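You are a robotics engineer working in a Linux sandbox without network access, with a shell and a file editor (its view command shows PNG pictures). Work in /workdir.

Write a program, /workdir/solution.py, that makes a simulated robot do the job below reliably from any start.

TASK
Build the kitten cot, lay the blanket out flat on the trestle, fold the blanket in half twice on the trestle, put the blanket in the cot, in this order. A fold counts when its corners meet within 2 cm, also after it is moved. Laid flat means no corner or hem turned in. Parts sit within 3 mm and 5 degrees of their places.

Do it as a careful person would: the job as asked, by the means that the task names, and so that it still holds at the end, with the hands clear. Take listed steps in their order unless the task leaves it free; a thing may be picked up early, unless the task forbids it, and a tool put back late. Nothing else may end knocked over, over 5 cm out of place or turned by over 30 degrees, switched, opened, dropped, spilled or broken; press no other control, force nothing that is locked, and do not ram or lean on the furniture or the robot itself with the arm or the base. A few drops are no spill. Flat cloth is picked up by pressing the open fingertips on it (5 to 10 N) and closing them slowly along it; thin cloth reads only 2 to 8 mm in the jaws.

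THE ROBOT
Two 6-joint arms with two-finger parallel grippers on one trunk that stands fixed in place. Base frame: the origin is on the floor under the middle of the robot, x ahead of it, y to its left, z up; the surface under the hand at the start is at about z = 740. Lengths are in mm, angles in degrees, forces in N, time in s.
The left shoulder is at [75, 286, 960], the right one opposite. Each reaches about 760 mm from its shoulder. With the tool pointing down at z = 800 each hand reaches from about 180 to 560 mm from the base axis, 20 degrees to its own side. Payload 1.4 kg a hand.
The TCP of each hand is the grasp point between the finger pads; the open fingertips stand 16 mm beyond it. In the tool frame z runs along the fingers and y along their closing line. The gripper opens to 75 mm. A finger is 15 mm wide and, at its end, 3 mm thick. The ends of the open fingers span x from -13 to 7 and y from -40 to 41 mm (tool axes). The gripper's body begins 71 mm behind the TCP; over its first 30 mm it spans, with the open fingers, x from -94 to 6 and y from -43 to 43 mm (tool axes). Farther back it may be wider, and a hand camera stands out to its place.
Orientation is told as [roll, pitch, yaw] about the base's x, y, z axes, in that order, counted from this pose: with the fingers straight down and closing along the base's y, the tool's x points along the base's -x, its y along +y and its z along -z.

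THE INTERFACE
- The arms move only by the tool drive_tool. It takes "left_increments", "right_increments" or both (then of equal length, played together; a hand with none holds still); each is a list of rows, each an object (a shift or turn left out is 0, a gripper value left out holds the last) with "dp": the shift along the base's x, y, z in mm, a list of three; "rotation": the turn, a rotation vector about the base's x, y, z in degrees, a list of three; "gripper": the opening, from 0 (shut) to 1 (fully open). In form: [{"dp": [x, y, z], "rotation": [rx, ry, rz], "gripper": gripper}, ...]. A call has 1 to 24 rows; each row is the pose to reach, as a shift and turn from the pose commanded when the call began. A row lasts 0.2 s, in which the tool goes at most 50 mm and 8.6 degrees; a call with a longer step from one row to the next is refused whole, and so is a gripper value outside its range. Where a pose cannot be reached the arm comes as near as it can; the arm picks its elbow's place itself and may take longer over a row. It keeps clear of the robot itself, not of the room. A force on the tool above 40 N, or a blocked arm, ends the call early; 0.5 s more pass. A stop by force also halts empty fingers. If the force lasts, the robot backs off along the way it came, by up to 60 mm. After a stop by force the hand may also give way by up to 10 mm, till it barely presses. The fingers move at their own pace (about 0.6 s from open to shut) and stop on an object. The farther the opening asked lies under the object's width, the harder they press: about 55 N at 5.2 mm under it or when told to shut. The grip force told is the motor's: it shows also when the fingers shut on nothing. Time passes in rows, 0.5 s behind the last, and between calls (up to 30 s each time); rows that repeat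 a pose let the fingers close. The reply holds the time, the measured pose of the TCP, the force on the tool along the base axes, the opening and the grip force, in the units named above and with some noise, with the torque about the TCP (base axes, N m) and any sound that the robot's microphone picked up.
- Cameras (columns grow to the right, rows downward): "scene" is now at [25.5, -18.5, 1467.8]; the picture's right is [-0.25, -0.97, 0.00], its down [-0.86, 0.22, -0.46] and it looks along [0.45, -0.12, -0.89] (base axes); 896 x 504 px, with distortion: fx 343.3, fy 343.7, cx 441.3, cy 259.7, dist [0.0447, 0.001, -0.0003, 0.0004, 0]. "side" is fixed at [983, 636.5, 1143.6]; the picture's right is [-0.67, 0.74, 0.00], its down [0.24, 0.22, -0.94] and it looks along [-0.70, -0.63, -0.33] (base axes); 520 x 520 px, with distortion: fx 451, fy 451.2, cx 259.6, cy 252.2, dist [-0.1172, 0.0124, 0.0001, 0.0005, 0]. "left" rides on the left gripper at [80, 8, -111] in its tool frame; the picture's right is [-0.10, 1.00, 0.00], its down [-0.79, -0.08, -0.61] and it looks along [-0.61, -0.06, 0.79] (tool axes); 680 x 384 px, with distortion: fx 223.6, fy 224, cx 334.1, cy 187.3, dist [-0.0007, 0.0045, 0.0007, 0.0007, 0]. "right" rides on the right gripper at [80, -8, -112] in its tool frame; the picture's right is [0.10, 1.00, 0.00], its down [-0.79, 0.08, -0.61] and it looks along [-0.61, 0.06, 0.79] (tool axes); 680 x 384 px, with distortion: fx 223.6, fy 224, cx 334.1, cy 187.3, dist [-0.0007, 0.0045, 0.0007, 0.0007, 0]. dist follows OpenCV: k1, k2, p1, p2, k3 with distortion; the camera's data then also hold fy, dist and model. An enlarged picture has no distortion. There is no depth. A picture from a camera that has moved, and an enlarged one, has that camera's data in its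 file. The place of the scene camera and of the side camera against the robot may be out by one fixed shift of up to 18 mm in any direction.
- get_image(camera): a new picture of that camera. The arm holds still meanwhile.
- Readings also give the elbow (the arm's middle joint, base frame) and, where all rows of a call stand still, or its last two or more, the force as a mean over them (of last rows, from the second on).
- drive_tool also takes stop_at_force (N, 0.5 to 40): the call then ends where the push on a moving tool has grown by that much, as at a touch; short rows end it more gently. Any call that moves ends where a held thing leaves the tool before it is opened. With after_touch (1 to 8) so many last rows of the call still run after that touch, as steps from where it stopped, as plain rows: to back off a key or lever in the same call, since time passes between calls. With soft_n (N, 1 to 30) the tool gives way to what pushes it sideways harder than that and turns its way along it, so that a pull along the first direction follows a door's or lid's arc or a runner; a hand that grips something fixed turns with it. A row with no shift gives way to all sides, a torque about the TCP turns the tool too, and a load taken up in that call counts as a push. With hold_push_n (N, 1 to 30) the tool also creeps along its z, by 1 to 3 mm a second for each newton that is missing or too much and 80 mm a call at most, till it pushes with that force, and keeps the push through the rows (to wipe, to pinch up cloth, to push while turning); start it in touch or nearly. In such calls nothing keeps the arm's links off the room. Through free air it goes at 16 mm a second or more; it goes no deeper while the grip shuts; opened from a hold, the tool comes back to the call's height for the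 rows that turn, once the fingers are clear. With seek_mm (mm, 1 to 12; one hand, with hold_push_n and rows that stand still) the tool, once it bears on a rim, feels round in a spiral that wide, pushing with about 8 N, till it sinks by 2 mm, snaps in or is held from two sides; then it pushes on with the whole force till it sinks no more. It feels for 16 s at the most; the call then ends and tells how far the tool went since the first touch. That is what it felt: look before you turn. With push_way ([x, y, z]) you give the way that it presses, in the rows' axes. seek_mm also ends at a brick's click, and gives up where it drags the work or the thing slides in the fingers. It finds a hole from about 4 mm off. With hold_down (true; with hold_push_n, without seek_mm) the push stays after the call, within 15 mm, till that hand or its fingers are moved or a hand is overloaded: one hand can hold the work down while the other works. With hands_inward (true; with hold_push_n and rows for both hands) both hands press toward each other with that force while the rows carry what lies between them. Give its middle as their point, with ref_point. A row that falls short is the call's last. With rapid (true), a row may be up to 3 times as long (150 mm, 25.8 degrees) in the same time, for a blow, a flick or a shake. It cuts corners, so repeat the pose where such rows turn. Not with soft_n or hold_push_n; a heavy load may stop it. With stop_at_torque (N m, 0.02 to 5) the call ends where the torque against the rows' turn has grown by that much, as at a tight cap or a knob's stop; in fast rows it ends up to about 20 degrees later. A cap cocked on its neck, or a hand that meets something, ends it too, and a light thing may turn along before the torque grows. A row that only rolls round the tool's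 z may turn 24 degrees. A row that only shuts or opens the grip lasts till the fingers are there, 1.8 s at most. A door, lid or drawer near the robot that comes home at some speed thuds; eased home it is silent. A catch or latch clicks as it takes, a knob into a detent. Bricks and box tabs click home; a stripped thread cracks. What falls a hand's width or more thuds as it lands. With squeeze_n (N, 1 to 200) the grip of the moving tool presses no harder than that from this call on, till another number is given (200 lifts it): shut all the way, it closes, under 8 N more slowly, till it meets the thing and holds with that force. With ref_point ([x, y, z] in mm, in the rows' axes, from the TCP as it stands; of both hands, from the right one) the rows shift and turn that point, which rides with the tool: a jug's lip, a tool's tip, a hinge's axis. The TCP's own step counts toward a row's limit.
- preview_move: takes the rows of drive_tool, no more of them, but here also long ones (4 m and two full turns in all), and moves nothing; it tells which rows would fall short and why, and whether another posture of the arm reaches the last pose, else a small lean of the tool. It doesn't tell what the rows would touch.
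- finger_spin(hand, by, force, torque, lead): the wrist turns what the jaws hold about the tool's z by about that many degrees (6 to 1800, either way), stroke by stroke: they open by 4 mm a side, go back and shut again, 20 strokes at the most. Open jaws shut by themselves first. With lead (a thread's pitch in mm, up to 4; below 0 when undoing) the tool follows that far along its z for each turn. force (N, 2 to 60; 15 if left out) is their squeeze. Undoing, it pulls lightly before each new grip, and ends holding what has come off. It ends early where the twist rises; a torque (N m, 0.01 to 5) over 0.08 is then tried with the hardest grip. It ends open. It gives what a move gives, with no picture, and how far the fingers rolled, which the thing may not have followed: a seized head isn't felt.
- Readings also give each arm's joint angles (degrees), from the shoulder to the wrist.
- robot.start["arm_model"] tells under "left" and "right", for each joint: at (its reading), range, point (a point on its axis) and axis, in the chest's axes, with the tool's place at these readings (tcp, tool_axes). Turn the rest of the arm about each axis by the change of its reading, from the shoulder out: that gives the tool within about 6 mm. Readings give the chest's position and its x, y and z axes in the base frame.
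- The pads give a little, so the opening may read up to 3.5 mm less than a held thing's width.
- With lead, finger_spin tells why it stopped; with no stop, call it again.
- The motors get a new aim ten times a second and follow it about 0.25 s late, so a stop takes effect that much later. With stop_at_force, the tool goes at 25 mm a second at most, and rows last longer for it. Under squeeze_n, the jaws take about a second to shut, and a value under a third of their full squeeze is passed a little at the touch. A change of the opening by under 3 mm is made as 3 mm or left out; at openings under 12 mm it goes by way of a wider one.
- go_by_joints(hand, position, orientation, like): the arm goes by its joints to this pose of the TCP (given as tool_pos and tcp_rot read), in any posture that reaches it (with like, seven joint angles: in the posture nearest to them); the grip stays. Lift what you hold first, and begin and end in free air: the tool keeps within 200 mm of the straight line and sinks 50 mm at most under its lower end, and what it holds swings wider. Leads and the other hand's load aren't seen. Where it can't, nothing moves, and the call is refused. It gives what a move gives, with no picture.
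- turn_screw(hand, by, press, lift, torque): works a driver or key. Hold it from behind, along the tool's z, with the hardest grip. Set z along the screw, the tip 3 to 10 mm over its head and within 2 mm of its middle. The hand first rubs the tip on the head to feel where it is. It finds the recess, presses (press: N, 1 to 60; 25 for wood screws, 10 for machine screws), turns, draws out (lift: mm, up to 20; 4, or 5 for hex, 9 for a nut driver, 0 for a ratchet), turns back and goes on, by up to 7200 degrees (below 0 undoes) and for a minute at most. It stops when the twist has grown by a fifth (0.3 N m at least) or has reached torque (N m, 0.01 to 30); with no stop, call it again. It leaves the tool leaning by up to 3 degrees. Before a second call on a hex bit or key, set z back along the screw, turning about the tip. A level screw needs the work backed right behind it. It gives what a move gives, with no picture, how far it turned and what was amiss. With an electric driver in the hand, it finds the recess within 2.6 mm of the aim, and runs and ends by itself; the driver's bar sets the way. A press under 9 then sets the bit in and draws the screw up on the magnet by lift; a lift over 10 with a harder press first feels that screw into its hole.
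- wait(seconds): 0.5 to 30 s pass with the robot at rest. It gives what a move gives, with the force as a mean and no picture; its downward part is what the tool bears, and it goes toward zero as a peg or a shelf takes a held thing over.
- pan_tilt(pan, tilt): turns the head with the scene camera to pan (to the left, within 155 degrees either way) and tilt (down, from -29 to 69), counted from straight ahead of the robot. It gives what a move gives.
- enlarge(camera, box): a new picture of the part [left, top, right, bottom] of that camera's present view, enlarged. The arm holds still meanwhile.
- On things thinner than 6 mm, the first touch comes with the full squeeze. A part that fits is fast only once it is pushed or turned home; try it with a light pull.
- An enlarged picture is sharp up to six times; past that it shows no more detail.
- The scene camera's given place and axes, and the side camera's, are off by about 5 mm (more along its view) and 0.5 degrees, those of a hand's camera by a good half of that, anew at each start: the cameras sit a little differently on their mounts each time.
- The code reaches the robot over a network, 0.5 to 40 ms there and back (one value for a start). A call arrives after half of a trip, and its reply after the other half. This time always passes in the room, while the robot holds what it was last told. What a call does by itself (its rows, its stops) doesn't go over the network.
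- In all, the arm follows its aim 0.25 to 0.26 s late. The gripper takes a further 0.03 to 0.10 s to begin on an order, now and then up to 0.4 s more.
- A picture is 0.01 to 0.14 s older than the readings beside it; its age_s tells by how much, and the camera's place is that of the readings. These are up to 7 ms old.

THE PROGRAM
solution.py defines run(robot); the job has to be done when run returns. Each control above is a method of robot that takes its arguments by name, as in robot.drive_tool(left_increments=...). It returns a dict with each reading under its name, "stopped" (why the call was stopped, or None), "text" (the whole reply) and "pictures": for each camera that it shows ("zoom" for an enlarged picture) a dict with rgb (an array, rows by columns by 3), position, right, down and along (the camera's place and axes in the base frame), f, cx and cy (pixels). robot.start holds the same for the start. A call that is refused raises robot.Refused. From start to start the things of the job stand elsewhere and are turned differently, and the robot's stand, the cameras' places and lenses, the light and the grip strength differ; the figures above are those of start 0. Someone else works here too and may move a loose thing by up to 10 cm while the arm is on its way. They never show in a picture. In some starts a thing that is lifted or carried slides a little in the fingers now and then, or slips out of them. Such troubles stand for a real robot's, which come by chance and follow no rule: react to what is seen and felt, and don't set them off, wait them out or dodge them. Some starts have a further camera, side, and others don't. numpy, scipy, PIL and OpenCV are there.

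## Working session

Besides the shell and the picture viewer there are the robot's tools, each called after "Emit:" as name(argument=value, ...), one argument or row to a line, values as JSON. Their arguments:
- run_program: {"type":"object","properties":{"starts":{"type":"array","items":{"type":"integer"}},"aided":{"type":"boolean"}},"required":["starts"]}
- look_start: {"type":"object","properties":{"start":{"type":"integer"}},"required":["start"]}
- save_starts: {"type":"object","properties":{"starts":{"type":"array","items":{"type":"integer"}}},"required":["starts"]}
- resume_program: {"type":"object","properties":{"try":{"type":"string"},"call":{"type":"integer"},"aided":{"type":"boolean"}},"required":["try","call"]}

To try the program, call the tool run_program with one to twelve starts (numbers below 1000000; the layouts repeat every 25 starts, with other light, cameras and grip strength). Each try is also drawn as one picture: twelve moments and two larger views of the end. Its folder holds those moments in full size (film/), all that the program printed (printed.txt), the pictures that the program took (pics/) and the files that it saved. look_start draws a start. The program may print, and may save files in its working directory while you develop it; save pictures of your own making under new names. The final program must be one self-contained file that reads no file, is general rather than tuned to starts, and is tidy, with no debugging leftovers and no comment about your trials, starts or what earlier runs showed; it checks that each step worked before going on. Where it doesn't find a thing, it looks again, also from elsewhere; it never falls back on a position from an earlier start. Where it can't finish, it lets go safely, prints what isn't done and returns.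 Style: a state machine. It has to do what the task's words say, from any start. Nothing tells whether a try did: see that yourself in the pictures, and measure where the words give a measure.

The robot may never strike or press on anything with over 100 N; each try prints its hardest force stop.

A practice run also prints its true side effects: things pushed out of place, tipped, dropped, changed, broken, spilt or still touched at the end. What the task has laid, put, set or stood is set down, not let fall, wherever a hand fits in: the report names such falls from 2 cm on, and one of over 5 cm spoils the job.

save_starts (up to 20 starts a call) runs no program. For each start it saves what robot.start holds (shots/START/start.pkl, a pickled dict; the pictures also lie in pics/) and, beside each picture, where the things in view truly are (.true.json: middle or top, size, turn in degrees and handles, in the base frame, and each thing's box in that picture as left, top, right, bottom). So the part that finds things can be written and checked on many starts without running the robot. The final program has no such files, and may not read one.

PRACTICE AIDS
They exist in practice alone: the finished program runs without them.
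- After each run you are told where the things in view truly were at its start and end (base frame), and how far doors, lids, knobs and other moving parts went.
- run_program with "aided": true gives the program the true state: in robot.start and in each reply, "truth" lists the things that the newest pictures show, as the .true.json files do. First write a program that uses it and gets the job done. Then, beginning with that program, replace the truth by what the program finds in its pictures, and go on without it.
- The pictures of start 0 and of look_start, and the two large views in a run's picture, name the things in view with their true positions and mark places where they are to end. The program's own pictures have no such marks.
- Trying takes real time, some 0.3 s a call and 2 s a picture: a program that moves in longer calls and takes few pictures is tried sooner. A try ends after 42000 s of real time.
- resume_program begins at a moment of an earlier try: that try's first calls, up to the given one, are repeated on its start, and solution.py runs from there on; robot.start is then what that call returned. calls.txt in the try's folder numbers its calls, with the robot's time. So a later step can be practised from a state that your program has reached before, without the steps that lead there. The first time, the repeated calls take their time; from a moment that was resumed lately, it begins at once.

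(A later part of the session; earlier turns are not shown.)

```bash
cd /workdir && cat src/a_base.py src/d_rig.py src/f_reach.py
```

```text
"""Builds the kitten cot, spreads the blanket, folds it twice and lays it in the cot."""
import contextlib
import enum
import itertools

import cv2
import numpy as np
from scipy import ndimage, optimize
from scipy.spatial.transform import Rotation

HANDS = ("left", "right")
SIDE = {"left": 1.0, "right": -1.0}
OTHER = {"left": "right", "right": "left"}
EX, EY, EZ = np.eye(3)
TABLE_Z = 740.0


# ---------------------------------------------------------------- geometry

def unit(v):
    v = np.asarray(v, float)
    return v / np.maximum(np.linalg.norm(v, axis=-1, keepdims=True), 1e-12)


def norm(v):
    return np.linalg.norm(v, axis=-1)


def turn(axis, degrees=1.0):
    return Rotation.from_rotvec(np.radians(degrees) * np.asarray(axis, float)).as_matrix()


def turn_vector(rotation):
    return np.degrees(Rotation.from_matrix(rotation).as_rotvec())


def frame(rotation=np.eye(3), origin=(0, 0, 0)):
    pose = np.zeros(np.broadcast_shapes(np.shape(rotation)[:-2], np.shape(origin)[:-1]) + (4, 4))
    pose[..., :3, :3], pose[..., :3, 3], pose[..., 3, 3] = rotation, origin, 1.0
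    return pose


def shift(x, y=None, z=None):
    return frame(origin=x if y is None else (x, y, z))


def inverse(pose):
    return frame(pose[:3, :3].T, -pose[:3, :3].T @ pose[:3, 3])


def apply(pose, points):
    """Carries points by one pose, or by each pose of a stack."""
    origin = pose[:3, 3] if pose.ndim == 2 else pose[..., None, :3, 3]
    return np.asarray(points, float) @ np.swapaxes(pose[..., :3, :3], -1, -2) + origin


def blend(a, b, share):
    rotation = turn(turn_vector(b[:3, :3] @ a[:3, :3].T), share) @ a[:3, :3]
    return frame(rotation, a[:3, 3] + share * (b[:3, 3] - a[:3, 3]))


def apart(a, b):
    """Distance (mm) and angle (degrees) between two poses."""
    return norm(a[:3, 3] - b[:3, 3]), norm(turn_vector(a[:3, :3] @ b[:3, :3].T))


def heading(v):
    return np.degrees(np.arctan2(v[1], v[0]))


def toward(degrees):
    return np.array([np.cos(np.radians(degrees)), np.sin(np.radians(degrees)), 0.0])


def wrap(degrees):
    return (degrees + 180.0) % 360.0 - 180.0


def at_height(point, z):
    return np.array([point[0], point[1], z], float)


# ---------------------------------------------------------------- arm kinematics

DOWN = np.diag([-1.0, 1.0, -1.0])
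ARM_BASE = {hand: np.array([60.0, 300.0 * SIDE[hand], 960.0]) for hand in HANDS}
SHOULDER, UPPER_ARM, FOREARM, WRIST = 20.0, 264.0, np.hypot(245.0, 60.0), 74.0
FOREARM_KINK = np.degrees(np.arctan2(60.0, 245.0))
WRIST_TO_TCP, TIP = np.array([44.0, 0.0, 166.3]), np.array([0.0, 0.0, 15.5])
JOINT_RANGE = {
    "left": np.array([[-173, 148], [-88, 118], [2, 175], [-88, 88], [-88, 88], [-118, 118.0]]),
    "right": np.array([[-148, 173], [-88, 118], [2, 175], [-88, 88], [-88, 88], [-118, 118.0]]),
}
MOTOR_RANGE = {hand: limits + [(1, -1), (1, -1), (18, -1), (1, -1), (1, -1), (1, -1)]
               for hand, limits in JOINT_RANGE.items()}
MOST_BIAS = np.array([3.0, 4.0, 4.0, 9.0, 9.0, 12.0])


def about(axis, angles):
    """Rotations about one of the three axes, for an array of angles in radians."""
    i, j = (axis + 1) % 3, (axis + 2) % 3
    matrices = np.zeros(np.shape(angles) + (3, 3))
    matrices[..., axis, axis] = 1.0
    matrices[..., i, i] = matrices[..., j, j] = np.cos(angles)
    matrices[..., j, i], matrices[..., i, j] = np.sin(angles), -np.sin(angles)
    return matrices


def arm_points(hand, joints):
    """Shoulder, elbow and the two wrist joints, and the tool's pose, for one posture or many."""
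    swing, shoulder, elbow, wrist, bend, roll = np.moveaxis(np.radians(joints), -1, 0)
    plane = about(2, swing)
    points = [ARM_BASE[hand] + SHOULDER * plane[..., 0]]
    for length, angle in ((UPPER_ARM, shoulder), (FOREARM, shoulder + elbow - np.radians(FOREARM_KINK)),
                          (WRIST, shoulder + elbow + wrist)):
        points.append(points[-1] + length * (plane @ about(1, angle))[..., 2])
    rotation = plane @ about(1, shoulder + elbow + wrist - np.pi) @ about(0, bend) @ about(2, roll) @ DOWN
    return np.stack(points, -2), frame(rotation, points[-1] + rotation @ WRIST_TO_TCP)


def tool_pose(hand, joints):
    return arm_points(hand, joints)[1]


def tip(poses):
    return poses[..., :3, 3] + poses[..., :3, :3] @ TIP


def solve_arm(hand, poses):
    """Joint angles for one tool pose or many, and the slack (degrees) to the nearest limit."""
    rotation = poses[..., :3, :3]
    x, y, z = np.moveaxis(poses[..., :3, 3] - rotation @ WRIST_TO_TCP - ARM_BASE[hand], -1, 0)
    swing = np.arctan2(y, x)
    c, s = np.cos(swing)[..., None], np.sin(swing)[..., None]
    m = rotation @ DOWN
    ahead, across = c * m[..., 0, :] + s * m[..., 1, :], c * m[..., 1, :] - s * m[..., 0, :]
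    pitch = np.arctan2(ahead[..., 2], m[..., 2, 2])
    bend = -np.arcsin(np.clip(across[..., 2], -1, 1))
    roll = np.arctan2(across[..., 0], across[..., 1])
    out, up = np.hypot(x, y) - SHOULDER + WRIST * np.sin(pitch), z + WRIST * np.cos(pitch)
    span = np.hypot(out, up)
    knee = np.arccos(np.clip((span ** 2 - UPPER_ARM ** 2 - FOREARM ** 2) / (2 * UPPER_ARM * FOREARM), -1, 1))
    shoulder = np.arctan2(out, up) - np.arctan2(FOREARM * np.sin(knee), UPPER_ARM + FOREARM * np.cos(knee))
    elbow = knee + np.radians(FOREARM_KINK)
    joints = np.degrees(np.stack([swing, shoulder, elbow, pitch + np.pi - shoulder - elbow, bend, roll], -1))
    limits = JOINT_RANGE[hand]
    slack = np.minimum(joints - limits[:, 0], limits[:, 1] - joints).min(-1)
    return joints, np.minimum(slack, (UPPER_ARM + FOREARM - span) / 2.0)


# ---------------------------------------------------------------- pictures

class Picture:
    """A picture with its camera: maps between pixels and the base frame."""

    def __init__(self, data, gains=(1.0, 1.0, 1.0), correction=np.eye(4)):
        self.rgb = np.asarray(data["rgb"], np.float32) * np.float32(gains)
        axes = Rotation.from_matrix(np.array([data["right"], data["down"], data["along"]]).T)
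        self.pose = correction @ frame(axes.as_matrix(), data["position"])
        self.focal = np.array([data["f"], data.get("fy", data["f"])], float)
        self.middle = np.array([data["cx"], data["cy"]], float)
        self.lens = np.array(data.get("dist", np.zeros(5)), float)
        self.size = np.array(self.rgb.shape[1::-1])
        self.hidden = np.zeros(self.rgb.shape[:2], bool)

    @property
    def eye(self):
        return self.pose[:3, 3]

    def _distort(self, p):
        k1, k2, p1, p2, k3 = self.lens
        x, y = p[..., 0], p[..., 1]
        r2 = x * x + y * y
        gain = 1 + r2 * (k1 + r2 * (k2 + r2 * k3))
        return np.stack([x * gain + 2 * p1 * x * y + p2 * (r2 + 2 * x * x),
                         y * gain + 2 * p2 * x * y + p1 * (r2 + 2 * y * y)], -1)

    def pixels(self, points):
        local = (np.asarray(points, float) - self.eye) @ self.pose[:3, :3]
        flat = local[..., :2] / np.maximum(local[..., 2], 0.2 * norm(local[..., :2]) + 1e-6)[..., None]
        return (self._distort(flat) if self.lens.any() else flat) * self.focal + self.middle

    def rays(self, pixels):
        seen = flat = (np.asarray(pixels, float) - self.middle) / self.focal
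        for _ in range(8 if self.lens.any() else 0):
            flat = flat + 0.9 * (seen - self._distort(flat))
        return unit(np.concatenate([flat, np.ones(flat.shape[:-1] + (1,))], -1) @ self.pose[:3, :3].T)

    def on_level(self, pixels, z):
        rays = self.rays(pixels)
        return self.eye + rays * ((z - self.eye[2]) / np.minimum(rays[..., 2], -1e-3))[..., None]

    def raised(self, points, z):
        """The points at a height that look the same as the given ones."""
        return self.on_level(self.pixels(points), z)

    def shows(self, pixels, margin=0):
        return np.all((pixels >= margin) & (pixels <= self.size - 1 - margin), -1)


def sample(image, pixels):
    """Values of an image at fractional pixels of any shape; zero outside."""
    flat = np.asarray(pixels, np.float32).reshape(-1, 2)
    count = len(flat)
    flat = np.concatenate([flat, np.zeros((1024 - count % 1024, 2), np.float32)]).reshape(-1, 1024, 2)
    values = cv2.remap(image, flat, None, cv2.INTER_LINEAR)
    return values.reshape((-1,) + image.shape[2:])[:count].reshape(np.shape(pixels)[:-1] + image.shape[2:])


# ---------------------------------------------------------------- the robot

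class Trouble(Exception):
    """A step did not work out."""


class Stopped(Trouble):
    """The robot ended a move early."""


class Unseen(Trouble):
    """A thing was not found in the pictures."""


class Calibration:
    """How an arm's readings differ from where it is: a shift, and a zero and a gain for each joint."""

    SPREAD = np.r_[12, 12, 6, 0.5, 0.5, 0.5, 3, 3, 3, np.full(6, 0.008)]
    MIDDLE = np.array([0, 30, 90, 40, 0, 0])

    def __init__(self, hand, values=np.zeros(15)):
        self.hand, self.values = hand, values

    def _error(self, joints):
        return self.values[3:9] + self.values[9:] * (joints - self.MIDDLE)

    def joints(self, told):
        joints = solve_arm(self.hand, shift(self.values[:3]) @ told)[0]
        return joints + self._error(joints)

    def told(self, joints):
        return shift(-self.values[:3]) @ tool_pose(self.hand, joints - self._error(joints))


class Rig:
    """Moves the arms to absolute poses and takes pictures, both corrected by what it has measured."""

    ROW_MM, ROW_DEGREES, ROWS = 46.0, 7.8, 24
    STIFFNESS = np.array([80.0, 80.0, 80.0, 10.0, 10.0, 10.0]) * 1000

    def __init__(self, robot):
        self.robot = robot
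        self.reading = robot.start
        self.calibration = {hand: Calibration(hand) for hand in HANDS}
        self.bias = unbiased(HANDS)
        self.command = {hand: self.told(hand) for hand in HANDS}
        self.sent, self.goal, self.queue = dict(self.command), dict(self.command), []
        self.opening = {hand: self.gap(hand) for hand in HANDS}
        self.load = {hand: () for hand in HANDS}
        self.gains, self.correction = np.ones(3), np.eye(4)
        self.view = Picture(robot.start["pictures"]["scene"])
        self.hand_views = {hand: Picture(robot.start["pictures"][hand], correction=inverse(self.told(hand)))
                           for hand in HANDS}

    def told(self, hand):
        rotation = Rotation.from_euler("xyz", self.reading[hand + "_tcp_rot"], True).as_matrix()
        return frame(rotation @ DOWN, self.reading[hand + "_tool_pos"])

    def solve(self, hand, poses):
        joints, slack = solve_arm(hand, poses)
        return joints, np.minimum(slack, solve_arm(hand, self.calibration[hand].told(joints))[1])

    def joints(self, hand):
        return self.calibration[hand].joints(self.told(hand))

    def pose(self, hand):
        return tool_pose(hand, self.joints(hand))

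    def gap(self, hand):
        return self.reading[hand + "_finger_gap"]

    def posture(self, hand):
        return solve_arm(hand, self.goal[hand])[0]

    def balls(self, hand):
        return arm_balls(hand, self.posture(hand), self.opening[hand], self.load[hand])

    def lean(self, hand, force):
        """The added bias with which the soft joints push with a force at the fingertips."""
        tips = tip(tool_pose(hand, self.posture(hand) + np.r_[np.zeros((1, 6)), 0.1 * np.eye(6)]))
        return np.degrees((tips[1:] - tips[0]) / np.radians(0.1) @ force / self.STIFFNESS)

    def play(self, paths, grips=None, pace=1.0, bias=None, rows=1, more=False, **options):
        """Plays joint paths of equal length together, easing in and out.

        grips gives a hand's opening, or its openings spread over the move; bias the joint angles
        by which the command is to lie past the path's end. With more, the move goes out with the next one.
        """
        bias = {hand: (bias or {}).get(hand, self.bias[hand]) for hand in paths}
        motor, effort = {}, 1e-6
        for hand, path in paths.items():
            aims = solve_arm(hand, self.calibration[hand].told(path))[0]
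            first = solve_arm(hand, self.command[hand])[0] - aims[0]
            motor[hand] = np.clip(aims + np.linspace(first, bias[hand], len(path)), *MOTOR_RANGE[hand].T)
            poses = tool_pose(hand, motor[hand])
            turns = Rotation.from_matrix(poses[1:, :3, :3] @ poses[:-1, :3, :3].swapaxes(1, 2)).magnitude()
            effort = np.maximum.reduce([effort + 0 * turns, np.degrees(turns) / self.ROW_DEGREES,
                                        norm(np.diff(poses[:, :3, 3], axis=0)) / self.ROW_MM / pace,
                                        np.abs(np.diff(motor[hand], axis=0)).max(1) / 12.0])
        spent = np.r_[0, np.cumsum(effort)]
        rows = max(rows, int(np.ceil(spent[-1] + min(2.0, 1.5 * np.sqrt(spent[-1])))))
        speeds = np.minimum(np.minimum(np.arange(1, rows + 1), np.arange(rows, 0, -1)), 3)
        while spent[-1] * speeds.max() / speeds.sum() > 1:
            speeds = np.insert(speeds, len(speeds) // 2, speeds.max())
        marks = spent[-1] * np.cumsum(speeds) / speeds.sum()
        rows = [{} for _ in marks]
        for hand, path in paths.items():
            track = tool_pose(hand, np.stack([np.interp(marks, spent, q) for q in motor[hand].T], 1))
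            grip = np.ravel((grips or {}).get(hand, self.opening[hand]))
            openings = np.interp(np.linspace(0, 1, len(marks) + 1)[1:], np.linspace(0, 1, len(grip)), grip)
            for row, pose, opening in zip(rows, track, openings):
                row[hand] = pose, opening
            self.command[hand], self.opening[hand] = rows[-1][hand]
            self.goal[hand], self.bias[hand] = tool_pose(hand, path[-1]), bias[hand]
        self.queue += rows
        while self.queue and not more:
            self._send(options)

    def _send(self, options):
        rows, self.queue = self.queue[:self.ROWS], self.queue[self.ROWS:]
        hands = [hand for hand in HANDS if any(hand in row for row in rows)]
        increments = {}
        for hand in hands:
            start, step = self.sent[hand], {"dp": [0, 0, 0]}
            for row in rows:
                if hand in row:
                    pose, opening = row[hand]
                    step = {"dp": (pose[:3, 3] - start[:3, 3]).round(3).tolist(),
                            "rotation": turn_vector(pose[:3, :3] @ start[:3, :3].T).round(3).tolist(),
                            "gripper": float(np.clip(opening / 75.0, 0, 1))}
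                    self.sent[hand] = pose
                increments.setdefault(hand + "_increments", []).append(step)
        try:
            self.reading = self.robot.drive_tool(**increments, **options)
            stop = self.reading["stopped"]
        except self.robot.Refused as refusal:
            stop = "a move was refused: %s" % refusal
        if stop or "out of reach" in self.reading["text"]:
            self.queue = []
            for hand in HANDS:
                self.stand(hand)
            raise Stopped(stop or "a pose was out of reach")

    def stand(self, hand):
        """Commands a hand to where it is, so that its command is known again after a stop."""
        pose, reading = self.told(hand), self.reading
        with contextlib.suppress(self.robot.Refused):
            self.reading = self.robot.go_by_joints(hand=hand, position=reading[hand + "_tool_pos"],
                                                   orientation=reading[hand + "_tcp_rot"], like=reading[hand + "_joint angles"])
        trace("stand", hand, self.reading is not reading, apart(pose, self.told(hand)))
        self.sent[hand] = self.command[hand] = pose
        self.goal[hand], self.bias[hand] = tool_pose(hand, self.calibration[hand].joints(pose)), np.zeros(6)
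        self.opening[hand] = self.gap(hand) * (self.reading[hand + "_grasp_force"] < 10)

    def move(self, goals, grips=None, **options):
        """Moves hands in straight lines, each to a pose or through equally many poses."""
        self.play({hand: solve_arm(hand, dense([self.goal[hand], *np.reshape(goal, (-1, 4, 4))]))[0]
                   for hand, goal in goals.items()}, grips, **options)

    def stay(self, hands, grips=None, **options):
        self.move({hand: self.goal[hand] for hand in hands}, grips, **options)

    def sag(self, hands, share=1.0):
        """The bias that takes out what leaves the hands off their goals."""
        return {hand: np.clip(self.bias[hand] + share * (self.posture(hand) - self.joints(hand)),
                              -MOST_BIAS, MOST_BIAS) for hand in hands}

    def settle(self, hands, tolerance=2.0, rounds=3):
        probes = np.array([(0, 0, 16), (60, 0, 0), (0, 60, 0)])
        for _ in range(rounds):
            off = [hand for hand in hands
                   if norm(apply(self.goal[hand], probes) - apply(self.pose(hand), probes)).max() > tolerance]
            if off:
                self.stay(off, bias=self.sag(off))

    def detours(self, hand, start, end):
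        """Pairs of postures to pass on the way: the straight way first, then ever wider ones."""
        rng, thirds, ends = np.random.default_rng(0), np.linspace(start, end, 4)[1:3], tool_pose(hand, np.array([start, end]))
        yield thirds
        for attempt in range(1, 300):
            lift = np.array([0, -1, -0.3, 0, 0, 0]) * min(attempt, 4) * 6
            stray = (rng.normal(size=6) + 0.5 * rng.normal(size=(2, 6))) * min(max(attempt - 4, 0) ** 0.7 * 2, 40)
            stops = np.clip(thirds + lift + stray, *(MOTOR_RANGE[hand] + (6, -6)).T)
            yield stops
            aside = shift(rng.normal((0, 0, 40), min(30 + 2 * attempt, 110), (2, 3)))
            joints, slack = self.solve(hand, aside @ ends @ shift(-50 * EZ))
            yield np.where(slack[:, None] > 5, joints, stops)

    def route(self, hand, end, boxes, opening, margin):
        """A clear joint path to a posture; None if there is none."""
        start, other = self.posture(hand), self.balls(OTHER[hand])

        def room(path):
            balls = arm_balls(hand, path, opening, self.load[hand])
            return np.minimum(clearance(balls, boxes), between(balls, other) - 14)

        shares = np.linspace(0, 1, 49)
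        ends = np.minimum(room(np.array([start, end])) - 2, margin)
        needed = np.interp(shares, [0, 0.25, 0.75, 1], [ends[0], margin, margin, ends[1]])
        if between(arm_balls(hand, end, opening), other) < -15:
            return None
        for stops in self.detours(hand, start, end):
            path = np.stack([np.interp(shares, np.linspace(0, 1, 4), q) for q in np.r_[[start], stops, [end]].T], 1)
            wrists = arm_points(hand, path)[0][:, 3] - ARM_BASE[hand]
            ahead = wrists[:, 0] * np.cos(np.radians(path[:, 0])) + wrists[:, 1] * np.sin(np.radians(path[:, 0]))
            if ahead.min() > min(80, ahead[0] - 1, ahead[-1] - 1) and (room(path) >= needed).all():
                return path
        return None if margin < 15 else self.route(hand, end, boxes, opening, margin / 2)

    def travel(self, goals, boxes, grips=None, **options):
        """Takes hands through free air to poses, together where their ways are clear of each other."""
        openings = {**self.opening, **(grips or {})}
        paths = {hand: self.route(hand, solve_arm(hand, pose)[0], boxes, openings[hand], 26) for hand, pose in goals.items()}
        paths = {hand: path for hand, path in paths.items() if path is not None}
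        if not paths:
            raise Trouble("no clear way for the arm")
        if len(paths) == 2:
            gaps = between(*(arm_balls(hand, paths[hand], 75, self.load[hand]) for hand in HANDS))
            if gaps.min() < min(35, gaps[0] - 2, gaps[-1] - 2):
                paths.popitem()
        self.play(paths, grips, bias=unbiased(hand for hand in paths if not len(self.load[hand])), **options)
        if len(paths) < len(goals):
            self.travel({hand: pose for hand, pose in goals.items() if hand not in paths}, boxes, grips, **options)

    def look(self):
        self.view = Picture(self.robot.get_image(camera="scene")["pictures"]["scene"], self.gains, self.correction)
        return self.view

    def close_up(self, points, margin=4, camera="scene"):
        view, gains, correction = self.view, self.gains, self.correction
        if camera in HANDS:
            view, gains, correction = self.hand_views[camera], 1.0, self.pose(camera) @ inverse(self.told(camera))
            points = apply(inverse(self.pose(camera)), points)
        pixels = view.pixels(points)
        low = np.clip(pixels.min(0) - margin, 0, view.size - 20)
        high = np.clip(pixels.max(0) + margin, low + 20, view.size)
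        reply = self.robot.enlarge(camera=camera, box=[int(v) for v in np.r_[low, high]])
        return Picture(reply["pictures"]["zoom"], gains, correction)


def unbiased(hands):
    return {hand: np.zeros(6) for hand in hands}


def dense(poses, steps=8):
    """Tool poses between the given ones, with the fingertips going in straight lines."""
    ends = np.asarray(poses) @ shift(TIP)
    between_them = [blend(a, b, (i + 1) / steps) for a, b in zip(ends, ends[1:]) for i in range(steps)]
    return np.array([ends[0]] + between_them) @ shift(-TIP)


# ---------------------------------------------------------------- choosing the hand's attitude along a path

def attitudes(twists, sways, nods):
    """Turns of the tool about the vertical, about its closing line and across that line."""
    angles = block(twists, sways, nods)
    return angles, Rotation.from_euler("ZXY", angles[:, [0, 2, 1]], True).as_matrix() @ DOWN


def pinching(nod):
    return attitudes(np.arange(-50, 51, 10), np.arange(-55, 56, 5), (nod - 4, nod, nod + 4))


FREE = attitudes(np.arange(-90, 91, 15), *[(-110, -95, -80, -65, -50, -36, -24, -12, 0, 12, 24, 36, 50, 65, 80, 95, 110)] * 2)


class Station:
    """A point on a fingertip path.

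    closing is the heading of the jaws' closing line and nod how far the fingers should point that way;
    care weighs leaving that attitude: by twisting, by swaying about the closing line and by nodding.
    Where the point can't be reached, it may give by so many mm toward the middle of the arm's range.
    shown are points that the arm should not hide from the head camera; drop is how far it must be free to sink.
    """

    def __init__(self, point, closing, nod=0.0, care=(0.2, 0.2, 0.2), choices=FREE, opening=0.0, margin=12.0,
                 back=0.0, give=240, shown=None, sway=0.0, drop=0.0):
        self.point, self.closing, self.nod, self.care = np.asarray(point, float), closing, nod, care
        self.choices, self.opening, self.margin, self.back, self.give = choices, opening, margin, back, give
        self.shown, self.sway, self.drop = shown, sway, drop

    def options(self, rig, hand, boxes, flip):
        """The postures that may serve, and their costs; flip turns the hand by half a turn."""
        angles, turns = self.choices
        turns = turn(EZ, self.closing - 90) @ turns
        easier = unit(at_height(ARM_BASE[hand] + 300 * EX, min(self.point[2], 1100)) - self.point)
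        for give in range(0, self.give + 1, 15):
            poses = frame(turns @ turn(EZ, 180 * flip), self.point + give * easier - turns @ (TIP + self.back * EY))
            joints, slack = rig.solve(hand, poses)
            costs = (((angles - (0, self.sway, self.nod)) * self.care / 20) ** 2).sum(1) + (np.maximum(14 - slack, 0) / 8) ** 2
            order = np.argsort(costs)
            order = order[slack[order] > 4][:600]
            joints, poses, costs = joints[order], poses[order], costs[order] + give / 3
            balls = arm_balls(hand, joints, self.opening)
            room = np.minimum.reduce([clearance(balls, boxes), clearance(arm_balls(hand, joints, fingers=False), TABLE_TOP),
                                      3 * (apply(poses, [(-96, 0, -45)])[:, 0, 2] - TABLE_Z - 10)]) - self.margin
            if self.drop:
                room = np.minimum(room, clearance((balls[0] - self.drop * EZ, balls[1]), boxes))
            if (room > 0).any():
                break
        if self.shown is not None:
            costs += np.clip(25 - sight(rig.view.eye, self.shown, balls), 0, 50).sum(1) / 12
        return joints[room > 0], (costs + (np.maximum(20 - room, 0) / 14) ** 2)[room > 0]


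def arm_gap(hand, joints, others):
    return between(arm_balls(hand, joints, 50), arm_balls(OTHER[hand], others, 50))


def jostling(gaps):
    return (np.maximum(60 - gaps, 0) / 20) ** 2 + (np.maximum(38 - gaps, 0) / 3) ** 2


def best_path(hand, options, start, others):
    """The best postures among the options of a row of stations, and their cost; others are the other arm's postures."""
    layers, totals, before = [], np.zeros(1), None if start is None else start[None]
    for index, (joints, costs) in enumerate(options):
        if not len(joints):
            return np.inf, None
        if others is not None:
            costs = costs + jostling(arm_gap(hand, joints, others[index]))
        joints, costs = joints[np.argsort(costs)[:250]], np.sort(costs)[:250]
        steps = np.zeros((1, len(joints))) if before is None else (((joints - before[:, None]) / 50) ** 2).sum(-1)
        layers.append((joints, np.argmin(totals[:, None] + steps, 0)))
        totals, before = (totals[:, None] + steps).min(0) + costs, joints
    path, best = [], np.argmin(totals)
    for joints, back in reversed(layers):
        path.insert(0, joints[best])
        best = back[best]
    return totals.min(), np.array(path)


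def plan_paths(rig, stations, boxes, flips=None, crowded=False):
    """Paths for one hand or for two that keep clear of each other: (cost, {hand: poses}, {hand: flip}).

    With flips given, the hands already hold something and go on from where they are.
    With crowded, a hand that has no stations can't make way.
    """
    options = {hand: {flip: [station.options(rig, hand, boxes, flip) for station in row]
                      for flip in ([flips[hand]] if flips else (0, 1))} for hand, row in stations.items()}
    still = {OTHER[hand]: np.tile(rig.posture(OTHER[hand]), (len(row), 1)) for hand, row in stations.items() if crowded}

    def plan(hand, others):
        return min((best_path(hand, row, rig.posture(hand) if flips else None, others) + (flip,)
                    for flip, row in options[hand].items()), key=lambda found: found[0])

    def in_turn(hands):
        costs, postures, chosen = {}, dict(still), {}
        for hand in hands:
            costs[hand], postures[hand], chosen[hand] = plan(hand, postures.get(OTHER[hand]))
            if postures[hand] is None:
                return np.inf, {}, {}, np.inf
        paths, gap = {hand: tool_pose(hand, joints) for hand, joints in postures.items()}, np.inf
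        if len(paths) == 2:
            gap = arm_gap("left", *(solve_arm(hand, dense(paths[hand], 4))[0] for hand in HANDS)).min()
        cost = sum(costs.values()) + jostling(gap) if gap > 20 else np.inf
        return cost, {hand: paths[hand] for hand in stations}, chosen, gap

    best = in_turn(stations)
    if len(stations) == 2 and best[3] < 70:
        best = min(in_turn(HANDS * 2), in_turn(HANDS[::-1] * 2), key=lambda found: found[0])
    return best[:3]
```

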